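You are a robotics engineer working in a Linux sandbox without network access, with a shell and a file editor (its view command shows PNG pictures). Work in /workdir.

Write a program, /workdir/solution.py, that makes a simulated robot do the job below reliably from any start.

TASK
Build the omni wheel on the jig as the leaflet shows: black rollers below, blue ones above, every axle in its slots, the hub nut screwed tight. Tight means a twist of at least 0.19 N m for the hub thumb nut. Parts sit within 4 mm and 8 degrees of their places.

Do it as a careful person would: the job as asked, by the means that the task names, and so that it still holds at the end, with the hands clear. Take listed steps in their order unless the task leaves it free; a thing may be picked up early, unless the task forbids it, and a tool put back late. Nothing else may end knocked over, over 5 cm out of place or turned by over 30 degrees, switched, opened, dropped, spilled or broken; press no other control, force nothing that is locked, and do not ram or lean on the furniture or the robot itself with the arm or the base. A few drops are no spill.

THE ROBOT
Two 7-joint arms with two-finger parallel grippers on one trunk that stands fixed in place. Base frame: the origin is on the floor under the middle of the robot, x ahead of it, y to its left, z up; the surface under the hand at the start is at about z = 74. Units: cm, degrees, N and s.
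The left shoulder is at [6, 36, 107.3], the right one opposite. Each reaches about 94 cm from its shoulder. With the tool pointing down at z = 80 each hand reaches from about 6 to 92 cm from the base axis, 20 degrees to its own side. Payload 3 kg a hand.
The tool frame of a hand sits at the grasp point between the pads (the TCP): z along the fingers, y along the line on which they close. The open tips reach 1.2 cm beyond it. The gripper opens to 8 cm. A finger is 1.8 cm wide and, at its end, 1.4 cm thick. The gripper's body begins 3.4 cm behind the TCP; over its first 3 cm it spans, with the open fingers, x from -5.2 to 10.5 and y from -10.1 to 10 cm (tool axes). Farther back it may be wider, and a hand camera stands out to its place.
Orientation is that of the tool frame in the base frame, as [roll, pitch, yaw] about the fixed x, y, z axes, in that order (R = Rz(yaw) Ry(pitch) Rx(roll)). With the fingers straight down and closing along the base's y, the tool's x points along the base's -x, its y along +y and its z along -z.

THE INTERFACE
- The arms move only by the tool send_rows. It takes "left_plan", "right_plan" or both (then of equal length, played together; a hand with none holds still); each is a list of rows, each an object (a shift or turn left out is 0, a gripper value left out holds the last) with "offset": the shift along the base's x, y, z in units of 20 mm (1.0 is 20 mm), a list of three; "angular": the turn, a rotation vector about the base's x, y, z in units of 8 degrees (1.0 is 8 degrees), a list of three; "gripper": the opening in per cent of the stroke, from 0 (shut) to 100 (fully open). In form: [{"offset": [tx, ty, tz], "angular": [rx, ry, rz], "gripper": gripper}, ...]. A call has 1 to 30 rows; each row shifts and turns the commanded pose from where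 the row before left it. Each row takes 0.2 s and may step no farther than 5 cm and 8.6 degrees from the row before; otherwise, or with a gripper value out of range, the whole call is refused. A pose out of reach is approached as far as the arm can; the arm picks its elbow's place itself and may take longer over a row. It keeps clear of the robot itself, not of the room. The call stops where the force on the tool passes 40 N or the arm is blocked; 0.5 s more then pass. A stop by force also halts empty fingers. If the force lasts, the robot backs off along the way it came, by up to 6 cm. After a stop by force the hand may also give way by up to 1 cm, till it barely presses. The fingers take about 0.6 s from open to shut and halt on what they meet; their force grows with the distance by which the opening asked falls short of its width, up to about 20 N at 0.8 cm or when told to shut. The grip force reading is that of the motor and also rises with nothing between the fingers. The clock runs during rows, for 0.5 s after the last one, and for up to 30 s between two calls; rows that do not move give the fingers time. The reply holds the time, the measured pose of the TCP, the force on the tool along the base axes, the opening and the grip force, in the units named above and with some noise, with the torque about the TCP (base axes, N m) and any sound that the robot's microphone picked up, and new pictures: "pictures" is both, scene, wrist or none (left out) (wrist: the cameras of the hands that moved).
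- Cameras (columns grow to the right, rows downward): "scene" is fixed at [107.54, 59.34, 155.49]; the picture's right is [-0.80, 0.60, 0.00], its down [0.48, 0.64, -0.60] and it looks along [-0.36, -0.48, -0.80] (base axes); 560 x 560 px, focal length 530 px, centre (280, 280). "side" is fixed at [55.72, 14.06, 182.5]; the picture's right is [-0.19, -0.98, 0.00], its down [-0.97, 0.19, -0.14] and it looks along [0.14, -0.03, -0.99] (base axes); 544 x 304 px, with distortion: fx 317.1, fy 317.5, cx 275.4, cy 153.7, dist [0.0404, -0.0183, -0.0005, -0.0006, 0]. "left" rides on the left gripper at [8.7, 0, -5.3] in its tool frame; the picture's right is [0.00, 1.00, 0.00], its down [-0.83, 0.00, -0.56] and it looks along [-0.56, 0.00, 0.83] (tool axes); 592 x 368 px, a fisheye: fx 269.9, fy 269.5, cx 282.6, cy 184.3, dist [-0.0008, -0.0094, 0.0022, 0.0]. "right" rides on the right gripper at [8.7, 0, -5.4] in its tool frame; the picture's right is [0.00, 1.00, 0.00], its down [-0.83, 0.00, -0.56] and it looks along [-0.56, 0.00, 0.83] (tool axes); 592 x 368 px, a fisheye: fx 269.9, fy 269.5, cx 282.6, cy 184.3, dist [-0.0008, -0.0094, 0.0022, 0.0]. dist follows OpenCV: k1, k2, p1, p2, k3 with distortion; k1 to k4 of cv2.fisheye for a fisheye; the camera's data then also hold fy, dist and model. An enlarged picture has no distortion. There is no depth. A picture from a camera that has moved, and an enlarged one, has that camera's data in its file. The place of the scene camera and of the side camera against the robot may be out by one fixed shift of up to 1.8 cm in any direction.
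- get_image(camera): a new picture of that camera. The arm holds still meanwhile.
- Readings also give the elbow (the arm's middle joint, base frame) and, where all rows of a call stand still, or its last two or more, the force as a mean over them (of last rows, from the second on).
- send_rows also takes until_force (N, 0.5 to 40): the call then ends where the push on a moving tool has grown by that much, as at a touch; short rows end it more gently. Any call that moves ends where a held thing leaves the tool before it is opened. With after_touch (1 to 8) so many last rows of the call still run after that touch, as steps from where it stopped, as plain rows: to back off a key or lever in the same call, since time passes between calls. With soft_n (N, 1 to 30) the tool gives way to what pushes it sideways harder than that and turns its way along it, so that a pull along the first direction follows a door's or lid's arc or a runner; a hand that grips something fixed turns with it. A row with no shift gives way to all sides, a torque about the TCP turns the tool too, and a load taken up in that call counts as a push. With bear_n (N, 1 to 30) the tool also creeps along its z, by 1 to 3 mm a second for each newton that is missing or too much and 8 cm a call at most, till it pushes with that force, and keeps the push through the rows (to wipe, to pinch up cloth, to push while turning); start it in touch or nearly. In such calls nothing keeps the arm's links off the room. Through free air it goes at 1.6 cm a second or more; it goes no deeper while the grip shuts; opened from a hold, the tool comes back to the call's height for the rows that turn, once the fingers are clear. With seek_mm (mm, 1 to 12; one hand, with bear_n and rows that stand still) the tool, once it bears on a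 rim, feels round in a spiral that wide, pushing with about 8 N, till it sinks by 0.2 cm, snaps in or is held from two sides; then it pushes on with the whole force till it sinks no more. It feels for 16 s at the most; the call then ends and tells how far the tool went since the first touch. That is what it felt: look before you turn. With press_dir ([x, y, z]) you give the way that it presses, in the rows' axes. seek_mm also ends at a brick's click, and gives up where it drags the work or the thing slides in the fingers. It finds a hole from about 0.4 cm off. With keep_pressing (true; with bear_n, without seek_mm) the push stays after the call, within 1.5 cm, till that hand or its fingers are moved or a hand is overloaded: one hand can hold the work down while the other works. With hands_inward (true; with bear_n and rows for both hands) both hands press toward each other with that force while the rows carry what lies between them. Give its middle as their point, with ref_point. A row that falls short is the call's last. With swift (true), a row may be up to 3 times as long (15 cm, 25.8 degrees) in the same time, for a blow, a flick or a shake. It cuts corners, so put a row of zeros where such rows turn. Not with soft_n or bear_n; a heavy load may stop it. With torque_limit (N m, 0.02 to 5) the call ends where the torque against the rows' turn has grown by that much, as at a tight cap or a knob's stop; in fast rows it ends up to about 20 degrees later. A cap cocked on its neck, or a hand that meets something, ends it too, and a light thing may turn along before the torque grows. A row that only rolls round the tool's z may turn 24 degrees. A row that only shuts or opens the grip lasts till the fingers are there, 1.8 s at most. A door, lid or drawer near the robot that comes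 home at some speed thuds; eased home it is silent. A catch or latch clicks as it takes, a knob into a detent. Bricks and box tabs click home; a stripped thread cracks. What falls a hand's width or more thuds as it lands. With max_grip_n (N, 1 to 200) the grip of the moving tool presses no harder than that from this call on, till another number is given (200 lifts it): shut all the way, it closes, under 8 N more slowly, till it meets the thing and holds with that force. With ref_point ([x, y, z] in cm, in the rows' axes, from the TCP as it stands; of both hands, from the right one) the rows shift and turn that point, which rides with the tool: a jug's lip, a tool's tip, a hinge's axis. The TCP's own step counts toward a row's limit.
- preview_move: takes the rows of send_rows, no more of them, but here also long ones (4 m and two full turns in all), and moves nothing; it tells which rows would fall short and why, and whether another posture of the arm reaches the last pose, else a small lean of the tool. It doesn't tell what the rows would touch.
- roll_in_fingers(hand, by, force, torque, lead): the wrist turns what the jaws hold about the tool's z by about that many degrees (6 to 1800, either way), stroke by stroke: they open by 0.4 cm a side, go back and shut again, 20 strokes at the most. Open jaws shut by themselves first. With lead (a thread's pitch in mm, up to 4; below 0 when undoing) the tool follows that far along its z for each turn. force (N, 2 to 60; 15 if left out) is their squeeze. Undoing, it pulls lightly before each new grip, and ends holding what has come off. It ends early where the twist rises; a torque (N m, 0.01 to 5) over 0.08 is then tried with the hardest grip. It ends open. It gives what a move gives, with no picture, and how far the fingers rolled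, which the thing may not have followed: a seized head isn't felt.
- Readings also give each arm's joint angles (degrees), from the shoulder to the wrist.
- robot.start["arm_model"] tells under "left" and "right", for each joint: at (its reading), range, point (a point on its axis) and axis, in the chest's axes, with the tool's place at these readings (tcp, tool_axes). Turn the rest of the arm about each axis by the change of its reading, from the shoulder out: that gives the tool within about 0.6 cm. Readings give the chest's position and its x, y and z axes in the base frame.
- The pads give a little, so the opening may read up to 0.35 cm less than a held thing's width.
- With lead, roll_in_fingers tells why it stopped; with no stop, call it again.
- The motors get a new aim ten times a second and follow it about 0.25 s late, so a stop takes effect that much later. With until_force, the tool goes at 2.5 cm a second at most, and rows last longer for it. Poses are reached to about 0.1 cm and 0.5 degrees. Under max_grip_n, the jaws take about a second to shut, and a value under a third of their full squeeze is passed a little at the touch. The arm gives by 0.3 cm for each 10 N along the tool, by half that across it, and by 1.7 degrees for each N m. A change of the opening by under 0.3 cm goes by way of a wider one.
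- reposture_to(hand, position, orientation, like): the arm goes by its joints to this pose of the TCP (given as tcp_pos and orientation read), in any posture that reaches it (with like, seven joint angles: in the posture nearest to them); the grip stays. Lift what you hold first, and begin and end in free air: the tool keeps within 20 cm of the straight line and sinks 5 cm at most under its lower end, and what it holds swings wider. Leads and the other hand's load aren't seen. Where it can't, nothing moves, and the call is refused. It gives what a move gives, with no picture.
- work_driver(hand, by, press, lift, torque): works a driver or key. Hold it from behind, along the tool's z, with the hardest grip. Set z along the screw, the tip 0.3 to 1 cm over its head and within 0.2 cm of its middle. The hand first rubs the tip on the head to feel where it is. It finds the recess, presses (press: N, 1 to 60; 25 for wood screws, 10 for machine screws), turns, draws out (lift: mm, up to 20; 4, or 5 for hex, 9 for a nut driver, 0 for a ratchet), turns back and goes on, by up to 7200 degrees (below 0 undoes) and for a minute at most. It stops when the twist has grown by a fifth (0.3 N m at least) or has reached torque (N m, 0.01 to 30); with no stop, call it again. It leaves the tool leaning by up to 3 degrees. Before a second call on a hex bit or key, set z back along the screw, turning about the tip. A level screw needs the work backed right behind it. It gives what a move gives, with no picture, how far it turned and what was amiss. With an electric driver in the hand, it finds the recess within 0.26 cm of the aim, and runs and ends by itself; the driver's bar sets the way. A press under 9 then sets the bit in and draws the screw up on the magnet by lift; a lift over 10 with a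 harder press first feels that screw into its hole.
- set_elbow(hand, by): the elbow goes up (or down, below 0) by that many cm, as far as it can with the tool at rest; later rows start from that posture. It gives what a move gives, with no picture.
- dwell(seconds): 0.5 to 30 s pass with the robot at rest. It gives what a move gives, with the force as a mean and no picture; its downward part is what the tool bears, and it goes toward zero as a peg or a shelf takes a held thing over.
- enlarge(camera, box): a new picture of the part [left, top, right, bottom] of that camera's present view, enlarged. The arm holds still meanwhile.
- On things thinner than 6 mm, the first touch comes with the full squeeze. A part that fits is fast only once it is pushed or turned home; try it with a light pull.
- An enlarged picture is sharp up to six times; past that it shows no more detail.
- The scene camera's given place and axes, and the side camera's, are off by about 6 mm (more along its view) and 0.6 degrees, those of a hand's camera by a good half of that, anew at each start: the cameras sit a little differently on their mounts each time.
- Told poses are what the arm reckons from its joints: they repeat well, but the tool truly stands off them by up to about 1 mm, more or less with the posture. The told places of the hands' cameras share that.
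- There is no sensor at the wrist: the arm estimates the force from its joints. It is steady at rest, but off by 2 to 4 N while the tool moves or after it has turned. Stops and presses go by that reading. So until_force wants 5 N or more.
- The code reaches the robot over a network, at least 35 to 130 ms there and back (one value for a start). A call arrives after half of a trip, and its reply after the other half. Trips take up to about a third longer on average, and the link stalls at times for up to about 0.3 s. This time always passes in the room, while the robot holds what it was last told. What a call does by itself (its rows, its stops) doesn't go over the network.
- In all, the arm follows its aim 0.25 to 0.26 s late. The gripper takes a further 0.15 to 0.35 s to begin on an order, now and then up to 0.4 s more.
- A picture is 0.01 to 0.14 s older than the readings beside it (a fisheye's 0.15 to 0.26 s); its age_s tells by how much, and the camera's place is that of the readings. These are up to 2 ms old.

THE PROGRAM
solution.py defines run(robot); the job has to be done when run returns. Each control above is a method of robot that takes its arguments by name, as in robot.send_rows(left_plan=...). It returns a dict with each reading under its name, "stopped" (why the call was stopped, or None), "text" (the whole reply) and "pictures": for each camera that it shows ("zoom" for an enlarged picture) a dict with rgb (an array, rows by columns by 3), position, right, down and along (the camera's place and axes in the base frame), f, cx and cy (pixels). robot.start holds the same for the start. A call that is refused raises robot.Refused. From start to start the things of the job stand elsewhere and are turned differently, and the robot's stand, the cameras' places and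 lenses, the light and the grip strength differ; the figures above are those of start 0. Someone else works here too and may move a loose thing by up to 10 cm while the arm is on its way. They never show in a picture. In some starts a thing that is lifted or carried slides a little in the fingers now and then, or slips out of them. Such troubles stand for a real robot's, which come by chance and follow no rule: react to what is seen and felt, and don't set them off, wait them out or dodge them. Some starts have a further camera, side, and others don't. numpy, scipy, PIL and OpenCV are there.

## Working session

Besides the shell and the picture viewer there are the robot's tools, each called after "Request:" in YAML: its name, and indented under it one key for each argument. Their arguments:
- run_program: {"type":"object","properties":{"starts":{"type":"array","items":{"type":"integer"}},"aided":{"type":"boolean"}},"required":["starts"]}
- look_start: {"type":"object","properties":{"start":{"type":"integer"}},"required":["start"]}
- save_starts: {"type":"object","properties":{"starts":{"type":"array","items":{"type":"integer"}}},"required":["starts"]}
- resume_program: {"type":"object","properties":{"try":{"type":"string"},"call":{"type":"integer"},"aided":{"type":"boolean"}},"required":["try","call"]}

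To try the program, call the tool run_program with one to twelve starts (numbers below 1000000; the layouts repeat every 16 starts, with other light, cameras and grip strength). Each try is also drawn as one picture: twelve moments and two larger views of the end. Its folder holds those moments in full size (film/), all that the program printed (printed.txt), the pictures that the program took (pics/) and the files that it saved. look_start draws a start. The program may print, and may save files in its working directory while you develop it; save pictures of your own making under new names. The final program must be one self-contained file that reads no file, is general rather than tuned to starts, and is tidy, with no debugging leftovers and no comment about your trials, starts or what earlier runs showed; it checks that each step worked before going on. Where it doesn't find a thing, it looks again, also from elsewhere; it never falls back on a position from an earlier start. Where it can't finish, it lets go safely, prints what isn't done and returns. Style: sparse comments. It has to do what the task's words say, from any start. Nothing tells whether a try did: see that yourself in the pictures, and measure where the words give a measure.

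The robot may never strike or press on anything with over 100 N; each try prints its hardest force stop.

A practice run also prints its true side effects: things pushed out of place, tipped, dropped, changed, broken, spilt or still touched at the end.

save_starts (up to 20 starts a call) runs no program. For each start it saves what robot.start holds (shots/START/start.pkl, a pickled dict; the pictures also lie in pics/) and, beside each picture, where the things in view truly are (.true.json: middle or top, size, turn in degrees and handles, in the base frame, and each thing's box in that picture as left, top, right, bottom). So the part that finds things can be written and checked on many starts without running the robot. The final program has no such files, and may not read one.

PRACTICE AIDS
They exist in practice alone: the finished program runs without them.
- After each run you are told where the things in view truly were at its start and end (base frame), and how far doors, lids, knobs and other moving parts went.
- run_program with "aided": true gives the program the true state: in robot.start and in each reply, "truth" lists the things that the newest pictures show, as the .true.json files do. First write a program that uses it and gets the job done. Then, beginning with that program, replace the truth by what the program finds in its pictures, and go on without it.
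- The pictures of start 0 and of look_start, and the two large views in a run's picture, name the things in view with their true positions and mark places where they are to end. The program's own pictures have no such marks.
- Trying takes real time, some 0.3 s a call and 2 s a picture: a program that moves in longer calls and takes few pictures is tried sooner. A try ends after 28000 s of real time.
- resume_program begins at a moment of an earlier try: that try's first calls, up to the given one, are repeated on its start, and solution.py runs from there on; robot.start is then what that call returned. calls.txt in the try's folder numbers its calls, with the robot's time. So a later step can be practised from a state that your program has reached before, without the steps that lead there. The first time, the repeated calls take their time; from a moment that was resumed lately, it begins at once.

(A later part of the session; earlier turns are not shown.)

```bash
cd /workdir && cat src/b_vision.py
```

```text
# ---------------------------------------------------------------- vision

# Bounds on log(red / green), log(blue / green) and log brightness, each less that of the table.
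COLOURS = {
    "table": ((-.08, -.09, -1.2), (.055, .065, .6)),
    "red": ((.6, -.4, -2), (3, .4, 1)),
    "yellow": ((.1, -3, -1.2), (.6, -.6, 1)),
    "blue": ((-1, .4, -1.6), (-.15, 2, .5)),
    "black": ((.03, .02, -3), (.3, .3, -.7)),
    "grey": ((.04, .05, -1.2), (.25, .25, .1)),
    "pale": ((.05, -.05, -.5), (.22, .2, 1)),
}


def table_grid(step, xs=(52, 104), ys=(-62, 66)):
    return np.mgrid[xs[0]:xs[1]:step, ys[0]:ys[1]:step, TABLE:TABLE + 1].reshape(3, -1).T


def camera_pose(picture):
    pose = rigid(picture["position"])
    pose[:3, :3] = Rotation.from_matrix(np.c_[picture["right"], picture["down"], picture["along"]]).as_matrix()
    return pose


class View:
    """An undistorted wrist picture with the pose of its camera."""

    def __init__(self, picture, arm):
        self.arm, self.tool, self.width = arm, arm.pose, arm.width
        self.told = camera_pose(picture)
        self.eye = self.told @ arm.mount
        self.focal, self.middle = picture["f"], np.array([picture["cx"], picture["cy"]]) - .5
        self.rgb = np.float32(picture["rgb"])
        self.size = np.array(self.rgb.shape[1::-1])
        self.tone = cv2.GaussianBlur(16 * np.sqrt(self.rgb + 6), (0, 0), .9)
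        dx, dy = (cv2.Sobel(self.tone, -1, *order) / 8 for order in ((1, 0), (0, 1)))
        xx, yy, xy = (dx * dx).sum(2), (dy * dy).sum(2), (dx * dy).sum(2)
        self.noise = max(np.median(xx + yy), .3)
        self.grain = np.dstack([xx - yy, 2 * xy]) / (xx + yy + 12 * self.noise)[..., None]
        light = np.log(cv2.GaussianBlur(self.rgb, (0, 0), 1.2) + 8)
        self.tints = np.dstack([light[..., 0] - light[..., 1], light[..., 2] - light[..., 1], light.mean(2)])
        self.ground = self.table_tint() if arm.ground is None else arm.ground

    def project(self, points):
        local = (points - self.eye[:3, 3]) @ self.eye[:3, :3]
        return self.middle + self.focal * local[..., :2] / np.maximum(local[..., 2:], .1)

    def scale(self, point):
        """Pixels to a cm at that point."""
        return self.focal / max((point - self.eye[:3, 3]) @ self.eye[:3, 2], 1)

    def shows(self, pixels):
        return ((pixels > 3) & (pixels < self.size - 4)).all(-1)

    def pick(self, image, pixels):
        cell = np.clip(pixels + .5, 0, self.size - 1).astype(int)
        values = image[cell[..., 1], cell[..., 0]]
        values[~self.shows(pixels)] = 0
        return values

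    def table_tint(self):
        """The middle tint of the greener spots on the table."""
        pixels = self.project(table_grid(1, (58, 90), (-50, 50)))
        tints = self.pick(self.tints, pixels[self.shows(pixels)])
        return np.median(tints[tints[:, 0] < np.percentile(tints[:, 0], 60)], 0)

    def coloured(self, colour):
        return cv2.inRange(self.tints, *(np.array(COLOURS[colour]) + self.ground)) > 0

    def painted(self, thing, others):
        """For each point on the thing's top that is in sight, whether it has the thing's colour."""
        points = apply(thing.pose, thing.shape.tops)
        points = points[self.clear(points + (0, 0, .1), [thing] + others)]
        return self.pick(self.coloured(thing.colour), self.project(points))

    def covered(self, things, grow=0):
        """The pixels that the things and the fingers take up."""
        mask = np.zeros(self.rgb.shape[:2], np.uint8)
        corners = [apply(self.tool, np.array(list(itertools.product(*box.T)))) for box in gripper_boxes(self.width)[:6]]
        for points in [thing.cloud() for thing in things] + corners:
            outline = cv2.convexHull(np.int32(np.clip(self.project(points), -3000, 3000)))
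            cv2.fillConvexPoly(mask, outline, 1)
            cv2.polylines(mask, [outline], True, 1, 1 + int(2 * grow * min(self.scale(points[0]), 30)))
        return mask > 0

    def clear(self, points, things):
        """Which points are in the picture and behind neither the gripper nor one of the things."""
        seen = self.shows(self.project(points))
        local, eye = apply(inv(self.tool), points), apply(inv(self.tool), self.eye[:3, 3])
        for low, high in gripper_boxes(self.width)[:8]:
            enter, leave = crossing(local, eye, low - .12, high + .12)
            seen &= enter >= leave
        for thing in things:
            back = inv(thing.pose)
            seen[seen] = ~thing.shape.hides(apply(back, points[seen]), apply(back, self.eye[:3, 3]))
        return seen

    def edges(self, thing, others):
        """Points and directions of the thing's edges that this view should show, in its own frame."""
        points, along, out = thing.shape.edges(apply(inv(thing.pose), self.eye[:3, 3]))
        seen = self.clear(apply(thing.pose, points + .04 * out), [thing] + [o for o in others if o is not thing])
        return points[seen], along[seen]

    def measure(self, points, along, reach):
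        """For each edge point: the edge's normal in the picture, how far off a real edge lies, and its weight."""
        pixels = self.project(points)
        tangent = unit(self.project(points + .01 * along) - pixels)
        normal = np.c_[-tangent[:, 1], tangent[:, 0]]
        steps = np.arange(-round(reach) - 2, round(reach) + 2.1, .5)
        profile = 0
        for side in (-2, 0, 2):
            line = np.float32(pixels[:, None] + normal[:, None] * steps[:, None] + tangent[:, None] * side)
            profile = profile + cv2.remap(self.tone, line, None, cv2.INTER_LINEAR, borderMode=cv2.BORDER_REPLICATE) / 3
        slope, steps = norm(profile[:, 4:] - profile[:, :-4], axis=2) / 2, steps[3:-3]
        peak = (slope[:, 1:-1] >= slope[:, :-2]) & (slope[:, 1:-1] > slope[:, 2:])
        merit = peak * np.minimum(slope[:, 1:-1], 15) ** .7 * np.exp(-(steps / reach) ** 2)
        best, rows = merit.argmax(1), np.arange(len(points))
        a, b, c = (slope[rows, best + k] for k in range(3))
        offset = steps[best] + .25 * (a - c) / np.minimum(a - 2 * b + c, -1e-6)
        return normal, offset, peak.any(1) * np.clip((b / np.sqrt(self.noise) - 1.2) / 4, 0, 1)

    def leverage(self, points, normal, frame):
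        """How the points move along their normals as they shift and turn in `frame`."""
        local = apply(inv(self.eye), points)
        pull = np.c_[normal, -(normal * local[:, :2]).sum(1) / local[:, 2]] * self.focal / local[:, 2:]
        pull = pull @ self.eye[:3, :3].T @ frame[:3, :3]
        return np.c_[pull, np.radians(np.cross(apply(inv(frame), points), pull))]

    def confirmed(self, thing, others):
        """For each edge point in sight, how far the picture bears it out."""
        points, along = self.edges(thing, others)
        if len(points) < 25:
            return np.zeros(0)
        _, offset, weight = self.measure(apply(thing.pose, points), along @ thing.pose[:3, :3].T, 4)
        slack = np.clip(.035 * self.scale(thing.centre()), .8, 2.5)
        return np.minimum(3 * weight, 1) * (abs(offset) < slack)


def edge_match(views, thing, others):
    marks = np.concatenate([view.confirmed(thing, others) for view in views])
    return marks.sum() / max(len(marks), 1)


def colour_match(views, thing, others):
    marks = np.concatenate([view.painted(thing, others) for view in views])
    return marks.sum() / max(len(marks), 5)


def seek(views, thing, others, frame, span, steps=6):
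    """Moves the thing to where its edges suit best, trying shifts and turns in `frame` up to `span`."""
    pose, step, seen = inv(frame) @ thing.pose, max(*span[:3], .12 * steps) / steps, []
    ways = np.r_[span[:3], np.radians(span[3:]) * np.percentile(norm(apply(pose, thing.shape.cloud), axis=1), 70)]
    while np.prod(2 * np.round(ways / step) + 1) > 50000:
        step *= 1.1
    for view in views:
        points, along = view.edges(thing, others)
        if len(points) >= 25:
            grain = cv2.GaussianBlur(view.grain, (0, 0), max(.45 * step * view.scale(thing.centre()), .8))
            seen.append((view, grain, apply(pose, thin(points, 220)), thin(along, 220) @ pose[:3, :3].T))
    if not seen:
        return
    tries = [np.linspace(-s, s, 2 * n + 1) if n else [0] for s, n in zip(span, np.round(ways / step).astype(int))]
    shifts, best = np.array(list(itertools.product(*tries[:3]))), (-np.inf, None)
    for turn in itertools.product(*tries[3:]):
        turned, score = frame @ rigid(turn=turn), 0
        for view, grain, points, along in seen:
            at = apply(turned, points)
            x, y = unit(view.project(at + .01 * along @ turned[:3, :3].T) - view.project(at)).T
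            pixels = view.project(at + (shifts @ frame[:3, :3].T)[:, None])
            score = score + (view.pick(grain, pixels) * np.c_[y * y - x * x, -2 * x * y]).sum((1, 2))
        if score.max() > best[0]:
            best = score.max(), rigid(shifts[score.argmax()], turn)
    thing.pose = frame @ best[1] @ pose


def fit(views, spreads, others, reaches=(.3, .2, .12, .08, .08), mount=None):
    """Fits poses to the views' edges. `spreads` gives each thing a frame and how far it may be off in it.

    With `mount`, the camera's place on the hand is fitted too and returned.
    """
    things, starts = list(spreads), [thing.pose for thing in spreads]
    sigma = [spreads[thing][1] for thing in things]
    if mount is not None:
        sigma += [(.4, .4, .4, .5, .5, .5)] + [(.04,) * 6] * len(views)
    prior = 1 / np.ravel(sigma) ** 2
    state, count, edges = np.zeros((len(sigma), 6)), len(things), {}
    for v, view in enumerate(views if mount is not None else ()):
        off = inv(view.told @ mount) @ view.eye
        state[count + 1 + v] = *off[:3, 3], *turn_of(off)
    for turn, reach in enumerate(reaches):
        hessian, gradient = np.diag(prior), -prior * state.ravel()
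        for (v, view), (k, thing) in itertools.product(enumerate(views), enumerate(things)):
            if turn % 3 == 0:
                edges[v, k] = view.edges(thing, others)
            points, along = edges[v, k]
            if len(points) < 10:
                continue
            points = apply(thing.pose, points)
            pixels = np.clip(reach * view.scale(thing.centre()), 2.5, 24)
            normal, offset, weight = view.measure(points, along @ thing.pose[:3, :3].T, pixels)
            weight = weight / (1 + (offset / (.3 * pixels)) ** 2) ** 2 / (.5 * pixels) ** 2
            rows = np.zeros((len(points), len(sigma), 6))
            rows[:, k] = view.leverage(points, normal, spreads[thing][0])
            if mount is not None:
                rows[:, count] = rows[:, count + 1 + v] = -view.leverage(points, normal, view.eye)
            rows = rows.reshape(len(points), -1)
            hessian += rows.T @ (rows * weight[:, None])
            gradient += rows.T @ (weight * offset)
        state += np.linalg.solve(hessian, gradient).reshape(-1, 6)
        moves = [rigid(x[:3], x[3:]) for x in state]
        for thing, start, move in zip(things, starts, moves):
            thing.pose = spreads[thing][0] @ move @ inv(spreads[thing][0]) @ start
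        if mount is not None:
            for view, move in zip(views, moves[count + 1:]):
                view.eye = view.told @ mount @ moves[count] @ move
    return None if mount is None else mount @ moves[count]


def settle(views, thing, others):
    """Fits a thing that may lie askew. Returns how well it then matches."""
    start, best = thing.pose, (-1, None)
    turn = min(86 / thing.shape.radius, thing.shape.period / 2)
    tilt = (0, 35) if thing.shape in (ROLLER, LYING_HUB) else (15, 15)
    flat, askew = ((1.5, 1.5, .9, 0, 0, turn), 6), ((1, 1, 1, *tilt, 0), 3)
    for searches in ((), (flat,), (askew, ((.8, .8, .5, 0, 0, turn / 2), 4)), (askew,)):
        thing.pose = start
        for span, steps in searches:
            seek(views, thing, others, thing.frame(), span, steps)
        fit(views, {thing: (thing.frame(), (1, 1, 1, 10, 10, 10))}, others)
        best = max(best, (edge_match(views, thing, others), thing.pose), key=lambda found: found[0])
        if best[0] > .75:
            break
        if searches:
            start = thing.pose
    match, thing.pose = best
    return match


class Floor:
    """What the table looks like from above: where it is bare, and what stands on it besides the parts."""
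    STEP, LOW, HIGH = .5, np.array([36, -84]), np.array([128, 84])

    def __init__(self, views):
        self.shape = tuple(((self.HIGH - self.LOW) / self.STEP).astype(int))
        self.cells = table_grid(self.STEP, *zip(self.LOW, self.HIGH))
        self.bare = self.anywhere(views, lambda view: view.coloured("table") & ~view.covered([]))
        self.wide = cv2.dilate(np.uint8(self.opened(~self.bare, 8)).reshape(self.shape), np.ones((7, 7))) > 0

    def anywhere(self, views, mask):
        seen = [view.pick(mask(view), view.project(self.cells)) for view in views]
        return self.opened(np.any(seen, 0), .5)

    def opened(self, mask, radius):
        disc = cv2.getStructuringElement(cv2.MORPH_ELLIPSE, (int(2 * radius / self.STEP) + 1,) * 2)
        return cv2.morphologyEx(np.uint8(mask).reshape(self.shape), cv2.MORPH_OPEN, disc).ravel() > 0

    def clutter(self, views, things):
        """Points for what isn't a part: low things, and the leaflet as a wall that leans back."""
        free = self.anywhere(views, lambda view: view.coloured("table") & ~view.covered([]) | view.covered(things, .8) & ~view.covered([], .8))
        taken = self.opened(~free, .5)
        paper = self.anywhere(views, lambda view: view.coloured("pale"))
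        paper = cv2.morphologyEx(np.uint8(paper).reshape(self.shape), cv2.MORPH_CLOSE, np.ones((15, 15)))
        paper = self.opened(paper.ravel() & taken & (self.cells[:, 0] > 75), 3)
        depth = self.STEP * cv2.distanceTransform(np.uint8(paper).reshape(self.shape), cv2.DIST_L2, 3).ravel()
        sparse = (np.indices(self.shape) % 2 == 0).all(0).ravel()
        points = [self.cells[taken & sparse] + (0, 0, height) for height in (1, 2.8)]
        points += [self.cells[(depth > height / 5 - .5) & (depth <= height / 5) & (depth > 0)] + (0, 0, height) for height in range(4, 30, 2)]
        return np.vstack(points)

    def places(self, step):
        """A grid over the table, without what is too large to be a part."""
        grid = table_grid(step)
        return grid[~self.wide[tuple(((grid[:, :2] - self.LOW) / self.STEP).astype(int).T)]]


def perches(places, things, radius):
    """The places, and those beside a thing raised to the heights that it reaches."""
    points, found = np.vstack([thing.cloud() for thing in things]), [places]
    for height in (1.3, 2.6, 4.8, 7.3):
        gaps = cKDTree(points[points[:, 2] > TABLE + height - .6, :2]).query(places[:, :2])[0]
        found.append(places[gaps < radius] + (0, 0, height))
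    return np.vstack(found)


def likely_poses(views, thing, others, places):
    """Poses at which the thing's colour fills its outline and bare table lies around it, the likeliest first."""
    shape, maps = thing.shape, []
    for view in views:
        own, seen = view.coloured(thing.colour), ~view.covered([])
        alike = [other for other in others if view.pick(own, view.project(other.cloud())).mean() > .25]
        own = own * (1 - .5 * view.covered(alike)) * ~view.covered([other for other in alike if other.shape is shape])
        around = view.coloured("table") | view.covered(others)
        maps.append(np.float32(np.dstack([own, around & seen, seen])))

    def shares(places, points):
        votes = sum(view.pick(image, view.project(places[:, None] + points)) for view, image in zip(views, maps))
        return (votes[..., :2] / np.maximum(votes[..., 2:], 1)).mean(1)

    guesses = [spin(yaw) @ shape.rest for yaw in np.arange(0, shape.period, np.degrees(1.5 / shape.radius))]
    scores = np.zeros((len(guesses), len(places)))
    for score, guess in zip(scores, guesses):
        cloud, ways = apply(guess, shape.cloud), np.c_[circle(1, 16), np.zeros(16)]
        around = cloud[(cloud @ ways.T).argmax(0)] + 1.2 * ways
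        around = np.vstack([around, (around + np.roll(around, 1, 0)) / 2])
        tops = apply(guess, thin(shape.tops, 47))
        near = np.flatnonzero(shares(places, thin(tops, 5))[:, 0] > .3)
        score[near] = shares(places[near], tops)[:, 0] * (1 + shares(places[near], around)[:, 1])
    while scores.max() > .6:
        guess, place = np.unravel_index(scores.argmax(), scores.shape)
        scores[:, norm(places - places[place], axis=1) < max(2.2, .55 * shape.radius)] = 0
        yield rigid(places[place]) @ guesses[guess]


def find(views, thing, others, floor, fallen=False):
    """Looks for the thing wherever the views reach and leaves it at the best place. Returns how well it suits."""
    best, shape = (0, thing.pose), thing.shape
    places = floor.places(np.clip(shape.radius / 6, .5, .9))
    guesses = likely_poses(views, thing, others, perches(places, others, shape.radius) if fallen else places)
    for guess in itertools.islice(guesses, 30 if fallen else 8):
        showing = [view for view in views if view.shows(view.project(apply(guess, shape.tops))).mean() > .7]
        for group in [showing] if fallen and showing else [[view] for view in showing]:
            thing.pose = guess
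            if fallen:
                settle(group, thing, others)
            else:
                seek(group, thing, others, thing.frame(), (1.7, 1.7, shape.radius / 12, 0, 0, min(86 / shape.radius, shape.period / 2)))
                fit(group, {thing: (thing.frame(), (1, 1, .5, .4, .4, 6))}, others)
            merit = edge_match(group, thing, others) * min(colour_match(group, thing, others) / .9, 1) ** 2
            best = max(best, (merit, thing.pose), key=lambda found: found[0])
        if best[0] > .6:
            break
    merit, thing.pose = best
    return merit
```

```bash
cd /workdir && cat src/c_arms.py src/d_plans.py
```

```text
# ---------------------------------------------------------------- arms

DOWN = rigid(turn=(0, 180, 0))


class Arm:
    """One arm: what it can reach, its moves and its camera."""
    SPAN, WRIST, CRANK = 71.93, 20.7, 8.8

    def __init__(self, robot, name):
        self.robot, self.name = robot, name
        self.side = 1 if name == "left" else -1
        start = robot.start
        self.shoulder = np.array(start["chest position"]) + start["arm_model"][name]["point"][0]
        self.read(start)
        self.aim, self.hold = self.pose, 0
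        lens = start["pictures"][name]
        self.lens = lens["f"], np.array([lens["cx"], lens["cy"]])
        self.camera = inv(self.pose) @ camera_pose(lens)
        self.mount, self.ground = np.eye(4), None

    def read(self, reply):
        self.pose = rigid(reply[self.name + "_tcp_pos"])
        self.pose[:3, :3] = Rotation.from_euler("xyz", reply[self.name + "_orientation"], degrees=True).as_matrix()
        self.width = reply[self.name + "_grip_width"]
        self.torque = np.array(reply[self.name + "_ft_torque"])
        self.joints = reply[self.name + "_joint angles"]

    def attitude(self, pose):
        """Place, lean and roll of a tool pose; the roll is counted from the middle of the last joint's range."""
        axis = np.cross((0, 0, -1), pose[:3, 2])
        lean = unit(axis) * tilt_of(pose @ DOWN)
        heading = self.heading(pose[:3, 3])
        return np.r_[pose[:3, 3], lean[:2], wrap(yaw_of(rigid(turn=-lean) @ pose @ DOWN) - heading)]

    def heading(self, place):
        way = place - self.shoulder
        return np.degrees(np.arctan2(way[1], way[0])) - 45 * self.side

    def posed(self, attitude):
        return rigid(attitude[:3], (*attitude[3:5], 0)) @ spin(attitude[5] + self.heading(attitude[:3])) @ DOWN

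    def slack(self, pose):
        """How much farther the arm could stretch at that pose."""
        way = pose[:3, 3] - self.WRIST * pose[:3, 2] - self.shoulder
        along = way @ pose[:3, 2]
        return self.SPAN - np.hypot(along, norm(way - along * pose[:3, 2]) - self.CRANK)

    def reaches(self, pose, spare=1):
        return self.slack(pose) > .6 * spare and abs(self.attitude(pose)[5]) < 152 - 7 * spare

    def within(self, pose):
        """The pose, drawn toward the shoulder if it is out of reach."""
        while self.slack(pose) < .5:
            pose = rigid(.2 * unit(self.shoulder - pose[:3, 3]) * (1, 1, .1)) @ pose
        return pose

    def between(self, start, end, step, ease=True):
        """Poses up to the end, no farther apart than the step or than a row may turn."""
        a, b = self.attitude(start), self.attitude(end)
        distance = norm(b[:3] - a[:3])
        count = int(distance / step) + 1
        while True:
            paces = np.r_[.3, np.ones(count), .5, .2] if ease and (count > 1 or distance > .5) else np.ones(count)
            poses = [self.posed(a + (b - a) * share) for share in np.cumsum(paces) / paces.sum()]
            if max(norm(turn_of(p @ inv(q))) for p, q in zip(poses, [start] + poses)) < 8.3:
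                return poses
            count += 1

    def follow(self, poses, width=None, first=0, **options):
        """Sends the tool through the poses, one a row; the fingers act from row `first`. Returns whether it stopped."""
        steps = zip([self.aim] + poses, poses)
        rows = [{"offset": list((b[:3, 3] - a[:3, 3]) / 2), "angular": list(turn_of(b @ inv(a)) / 8)} for a, b in steps]
        if width is not None:
            self.hold = 0
            for row in rows[first:]:
                row["gripper"] = float(np.clip(width / .08, 0, 100))
        for k in range(0, len(rows), 30):
            reply = self.robot.send_rows(**{self.name + "_plan": rows[k:k + 30]}, **options)
            self.read(reply)
            self.aim = poses[k:k + 30][-1]
            error = inv(self.aim) @ self.pose
            stopped = bool(reply["stopped"]) or norm(error[:3, 3]) > 1.6 or norm(turn_of(error)) > 5
            if stopped:
                self.aim = self.pose
            if self.width < self.hold - .5:
                self.hold = 0
                raise Trouble("a part slipped from the %s hand" % self.name)
            if stopped:
                return True
        return False

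    def move(self, *goals, step=4, width=None):
        """A move through free air. The aim is then drawn toward the reading, as it drifts."""
        legs = [self.between(start, goal, step) for start, goal in zip((self.aim, *goals), goals)]
        if self.follow(sum(legs, []) + legs[-1][-1:], width, len(legs[0])):
            raise Trouble("the %s hand was stopped on its way" % self.name)
        error = inv(self.aim) @ self.pose
        self.aim = self.aim @ rigid(.6 * error[:3, 3], .4 * turn_of(error))

    def feel(self, goal, force, step=.3):
        """A slow move that ends at a touch. Returns whether there was one."""
        return self.follow(self.between(self.aim, goal, step, ease=False), until_force=force)

    def turn(self, point, angle, pace=8, lead=0, **options):
        """Goes round the upright line through the point, rising by the lead for each full turn."""
        angles = np.linspace(0, angle, int(abs(angle) / pace) + 2)[1:]
        return self.follow([up(lead * a / 360) @ about(point, a) @ self.aim for a in angles], **options)

    def grip(self, width):
        self.follow([self.aim], width)
        self.hold = 0 if width else self.width

    def twisted(self):
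        return abs(self.joints[2]) > 70

    def untwist(self):
        """Takes the same pose with the elbow straight up."""
        angles = Rotation.from_matrix(self.pose[:3, :3]).as_euler("xyz", degrees=True)
        self.read(self.robot.reposture_to(hand=self.name, position=list(self.pose[:3, 3]), orientation=list(angles),
                                          like=[-25, 15, 0, 110, 0, 50, -25]))
        self.aim = self.pose

    def looking_at(self, point, distance, roll=0, lean=0):
        """The tool pose from which the camera sees the point straight ahead; unrolled, it looks from the shoulder."""
        pose = rigid(turn=(0, lean, 0)) @ spin(self.heading(point) + (45 + roll) * self.side) @ DOWN
        return self.within(rigid(point - apply(pose @ self.camera, np.array([0, 0, distance]))) @ pose)

    def look(self, points, margin=1.15):
        """An enlarged picture that takes in the points."""
        local = apply(inv(self.pose @ self.camera @ self.mount), np.asarray(points))
        flat = np.clip(local[:, :2] / np.maximum(local[:, 2:], 1), -1.3, 1.3)
        middle, half = (flat.max(0) + flat.min(0)) / 2, max(np.ptp(flat, axis=0).max() / 2 * margin, .2)
        ends = middle + [(-half, 0), (half, 0)]
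        ends = self.lens[1] + self.lens[0] * unit(ends) * np.arctan(norm(ends, axis=1))[:, None]
        row = np.clip(ends[:, 1].mean(), 10, 358)
        box = np.clip(ends[0, 0], 0, 560), row - 10, np.clip(ends[1, 0], 32, 592), row + 10
        picture = self.robot.enlarge(camera=self.name, box=[int(x) for x in box])["pictures"]["zoom"]
        view = View(picture, self)
        self.ground = view.ground
        return view


# ---------------------------------------------------------------- grasps and clearance

Grip = collections.namedtuple("Grip", "pose shut wide cost")
Plan = collections.namedtuple("Plan", "cost arm grip take put")
MARGINS = np.array([.1] * 6 + [.25, .25, .4, .6, .6, .8])
NOTHING = np.zeros((0, 3))


def grips(places, yaw, leans, shut, wide, cost=0):
    """Tool poses in a part's frame. The fingers lean about the line on which they close."""
    return [Grip(spin(yaw) @ rigid(place, (0, lean, 0)) @ DOWN, shut, wide, cost + abs(lean) / 10)
            for place in places for lean in leans]


LEANS = 0, 10, -10, 20, -20, 30, 40, 48
GRIPS = {
    HUB: grips([(0, 0, 6)], 30, LEANS, 2.4, 4) + grips([(0, 0, 7.4)], 30, LEANS, 2.4, 4, .4)
    + grips([(0, 0, 7.7)], 30, LEANS, 2.4, 4, .8)
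    + grips([(-.4, 0, 6), (-.7, 0, 6.3)], 0, (-47, -50, -53, -56), 2.6, 4.2, 3) + grips([(0, 0, 4.5)], 0, (-103, 103), 2.6, 4.2, 3),
    RED: grips([(4.4, 0, 1.6), (-4.4, 0, 1.6)], 30, LEANS, 1.2, 2.3),
    WHITE: grips([(4.4, 0, 2.3), (-4.4, 0, 2.3)], 0, LEANS, 1.2, 2.3) + grips([(4.4, 0, 2.8), (-4.4, 0, 2.8)], 0, LEANS, 1.2, 2.3, 1)
    + grips([(4.2, 0, 3.05), (-4.2, 0, 3.05)], 0, LEANS, 1.2, 2.3, 5),
    COVER: grips([(0, 0, 1.6)], 0, LEANS, 5.4, 6.8),
    NUT: grips([(0, 0, 1.7)], 0, LEANS, 4.2, 5.8),
    ROLLER: grips([(0, 0, .3)], 0, (0,), 2.4, 3.1) + grips([(0, 0, .4), (.8, 0, .4), (-.8, 0, .4)], 0, (0, 20, -20, 40, -40), 2.3, 3.1, 11)
    + grips([(0, 0, .4)], 90, (0,), 5.2, 6.2, 12) + grips([(0, 0, .9)], 0, (0,), 2.4, 3, 13) + grips([(0, 0, 1.55)], 90, (0,), 3.8, 4.7, 14),
}


def twins(shape, pose):
    """The poses in which the shape looks as it does in this one."""
    if shape is ROLLER:
        pose = pose @ rigid(turn=(np.degrees(np.arctan2(-pose[2, 1], pose[2, 2])), 0, 0))
        return [pose @ spin(yaw) @ rigid(turn=(roll, 0, 0)) for yaw in (0, 180) for roll in range(-32, 33, 4)]
    return [pose @ spin(yaw) for yaw in range(0, 360, 15 if shape is NUT else shape.period)]


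def backed(tool, distance):
    return tool @ up(-distance)


def room(tool, width, points):
    """How far the gripper stays outside its margins from the table and the points."""
    boxes = gripper_boxes(width)
    rise = tool[2, :3]
    lowest = tool[2, 3] + np.minimum(boxes[:, 0] * rise, boxes[:, 1] * rise).sum(1)
    least = (lowest - TABLE - MARGINS).min()
    local = apply(inv(tool), points)
    near = (abs(local) < (13, 12, 26)).all(1)
    local, height = local[near], points[near, 2]
    for (low, high), bottom, margin in zip(boxes, lowest, MARGINS):
        close = local[height > bottom - 2]
        if len(close):
            gap = np.maximum(low - close, close - high)
            least = min(least, (norm(np.maximum(gap, 0), axis=1) + np.minimum(gap.max(1), 0)).min() - margin)
    return least


def strain(arm, tool):
    """How awkward a pose is for the arm."""
    if not arm.reaches(tool) or tilt_of(tool @ DOWN) > 62:
        return np.inf
    roll = abs(arm.attitude(tool)[5])
    return tilt_of(tool @ DOWN) / 20 + max(2 - arm.slack(tool), 0) + roll / 300 + max(roll - 120, 0) / 30


def fits(tool, width, points, least=0):
    """Whether there is room to come to the pose along the fingers and to leave it upward."""
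    return all(room(at, width, points) > least for at in (tool, backed(tool, 1.5), backed(tool, 4), up(2) @ tool))


def span(arm, tool, width, point, points):
    """How far the tool can go round the upright line through the point, clockwise and the other way."""
    def free(angle):
        turned = about(point, angle) @ tool
        return arm.reaches(turned) and room(turned, width, points) > 0

    return [way * len(list(itertools.takewhile(free, way * np.arange(1, 30)))) for way in (-10, 10)]


def easiest(arm, grip, poses, points, limit=np.inf):
    """Of the poses that a part may be taken as having, the one where this grip suits best. A narrow fit costs more."""
    strains = [strain(arm, pose @ grip.pose) for pose in poses]
    options = [(cost + more, k, least) for k, cost in enumerate(strains) for more, least in ((0, 0), (6, -.2))]
    for cost, k, least in sorted(option for option in options if option[0] < limit):
        if fits(poses[k] @ grip.pose, grip.wide, points, least):
            return cost, poses[k]
    return np.inf, None


def best_plan(arms, shape, start, seats, points, limit, load=NOTHING):
    """The arm and grip that take a part, with its load, to one of the seats most easily and below the limit."""
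    best, near = Plan(limit, None, None, None, None), np.vstack([points, load])
    takes, puts = twins(shape, start), [twin for seat in seats for twin in twins(shape, seat)]
    for grip, arm in itertools.product(sorted(GRIPS[shape], key=lambda grip: grip.cost), arms):
        if grip.cost < best.cost:
            first, take = easiest(arm, grip, takes, near, best.cost - grip.cost)
            if take is not None:
                second, put = easiest(arm, grip, puts, points, best.cost - grip.cost - first)
                if put is not None:
                    best = Plan(grip.cost + first + second, arm, grip, take, put)
    return best if best.arm else None
```

```bash
cd /workdir && cat src/e_bench.py
```

```text
# ---------------------------------------------------------------- the bench

# How far to search for a thing and how far it may be off: shifts and turns.
ON_TABLE = (1, 1, 0, 0, 0, 12), (1, 1, .06, .2, .2, 6)
ASKEW = (.8, .8, 0, 0, 0, 10), (1, 1, .15, 2, 2, 6)
BOLTED = (.4, .4, 0, 0, 0, 0), (.3, .3, .1, .2, .2, 1)
ON_HUB = (.4, .4, .3, 3, 3, 2), (.3, .3, .2, 1.5, 1.5, 2)
IN_SEAT = (.3, .3, .3, 0, 0, 3), (.2, .2, .3, 3, 3, 3)
ON_THREAD = (.2, .2, .3, 0, 0, 22), (.1, .1, .3, 2, 2, 8)
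IN_HAND = (.6, .12, .6, 0, 10, 2), (.4, .15, .4, 2, 8, 3)
FAIR = .4


class Bench:
    """Knows what stands where, and moves the arms among it."""

    def __init__(self, robot):
        self.arms = [Arm(robot, name) for name in HANDS]
        self.things, self.clutter, self.floor = [], NOTHING, None

    def riders(self, thing):
        return [other for other in self.things if other.rides(thing)]

    def load(self, thing):
        return np.vstack([NOTHING] + [rider.cloud() for rider in self.riders(thing)])

    def obstacles(self, *moving):
        staying = [t for t in self.things if not any(t is carrier or t.rides(carrier) for carrier in moving)]
        return np.vstack([self.clutter] + [thing.cloud() for thing in staying])

    def route(self, arm, goal, width=0):
        """The lowest way up, over and down on which the hand and its load stay clear."""
        points, width = self.obstacles(arm), max(width, arm.width)
        load = [apply(inv(arm.pose), thin(thing.cloud(), 400)) for thing in self.riders(arm)]
        tree = cKDTree(points if load else np.zeros((1, 3)))

        def clear(tool):
            carried = apply(tool, np.vstack(load or [[0, 0, -9]]))
            return room(tool, width, points) > .7 and carried[:, 2].min() > TABLE + 3.2 and tree.query(carried)[0].min() > 1.1

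        lowest = max(arm.aim[2, 3], goal[2, 3], 0 if load else TABLE + 13)
        for height in np.arange(lowest, max(lowest + 1, 116)):
            corners = [arm.within(up(height - pose[2, 3]) @ pose) for pose in (arm.aim, goal)]
            if all(clear(tool) for tool in arm.between(*corners, 1.5, ease=False)):
                return [*corners, arm.within(goal)]
        raise Trouble("no clear way for the %s hand" % arm.name)

    def way_out(self, thing):
        """The shortest slide, just off the ground, after which nothing overhangs the thing."""
        cloud, points = thing.cloud(), self.obstacles(thing)
        roof, around = cKDTree(points[points[:, 2] > cloud[:, 2].max() + .3, :2]), cKDTree(points)
        for distance, way in itertools.product(np.arange(0, 8, .5), circle(1, 16)):
            slide = np.r_[distance * way, .3]
            if roof.query(cloud[:, :2] + slide[:2])[0].min() > .5:
                if not distance or all(around.query(cloud + slide * (k, k, 1))[0].min() > .3 for k in (.5, 1)):
                    return slide
        return np.array([0, 0, .3])

    def park(self, arm):
        spot = rigid((61, 62 * arm.side, 100)) @ DOWN
        if norm(arm.aim[:3, 3] - spot[:3, 3]) > 1:
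            arm.move(*self.route(arm, spot))
        if arm.twisted():
            arm.move(up(12) @ spot)
            arm.untwist()
            arm.move(spot)

    def go(self, arm, goal, width=None):
        for other in self.arms:
            if other is not arm or arm.twisted() and not self.riders(arm):
                self.park(other)
        arm.move(*self.route(arm, goal, width or 0), width=width)

    def overview(self, x=62, height=100):
        views = []
        for arm in self.arms:
            for y in (36 * arm.side, 10 * arm.side):
                self.go(arm, rigid((x, y, height)) @ DOWN, 8)
                views.append(arm.look([(far, y + side, TABLE) for far in (58, 98) for side in (-22, 22)], 1))
        return views

    def look_round(self, place, radius, rolls=(50, -50)):
        """Pictures of what lies within the radius of a place, one for each roll of the nearer hand."""
        arm, points, views = min(self.arms, key=lambda arm: norm(place - arm.shoulder)), self.obstacles(), []
        for roll in rolls:
            tool = arm.looking_at(place, 14 + radius, roll)
            while room(tool, 8, points) < 1.5:
                tool = arm.within(rigid((-.5, 0, 1)) @ tool)
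            self.go(arm, tool, 8)
            views.append(arm.look(place + np.c_[circle(radius, 8), np.zeros(8)], 1))
        return views

    def calibrate(self, arm, rack):
        """Finds how the camera sits on the hand, from four sides of a rack. Returns the poorest match."""
        middle, start, views = rack.centre(), rack.pose, []
        for roll, lean in ((70, 0), (0, 20), (-70, 0), (-160, -20)):
            self.go(arm, arm.looking_at(middle + (3, 0, 0), 24, roll, lean))
            view = arm.look(middle + np.array([(0, 13, 0), (0, -13, 0), (14, 0, 0), (-4, 0, 0)]), 1)
            for span in ((1.5, 1.5, .75, 0, 0, 2), (.36, .36, .36, 0, 0, .7)):
                seek([view], rack, self.things, rack.frame(), span)
            fit([view], {rack: (rack.frame(), (1, 1, 1, 1, 1, 3))}, self.things, (.15, .12, .08, .08))
            view.eye, rack.pose = start @ inv(rack.pose) @ view.eye, start
            views.append(view)
        spread = {rack: (rack.frame(), (1, 1, .1, .05, .05, 3))}
        arm.mount = fit(views, spread, self.things, (.1, .1, .08, .08, .06, .06), arm.mount)
        return min(edge_match([view], rack, self.things) for view in views)

    def locate(self, view, thing, span, spread):
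        """Corrects a pose from one picture, searching ever wider. Returns the match, or 0 if the thing isn't seen."""
        start, frame = thing.pose, view.tool if thing.on is view.arm else thing.frame()
        best = FAIR, 0, start
        for width in range(3):
            thing.pose = start
            if width:
                seek([view], thing, self.things, frame, width * np.array(span))
                fit([view], {thing: (frame, spread)}, self.things, (.25, .2, .2, .15, .15))
            fit([view], {thing: (frame, spread)}, self.things, (.15, .12, .08, .06, .06))
            match = edge_match([view], thing, self.things)
            best = max(best, (match - .04 * width, match, thing.pose), key=lambda found: found[0])
            if match > .75:
                break
        _, match, thing.pose = best
        return match
```

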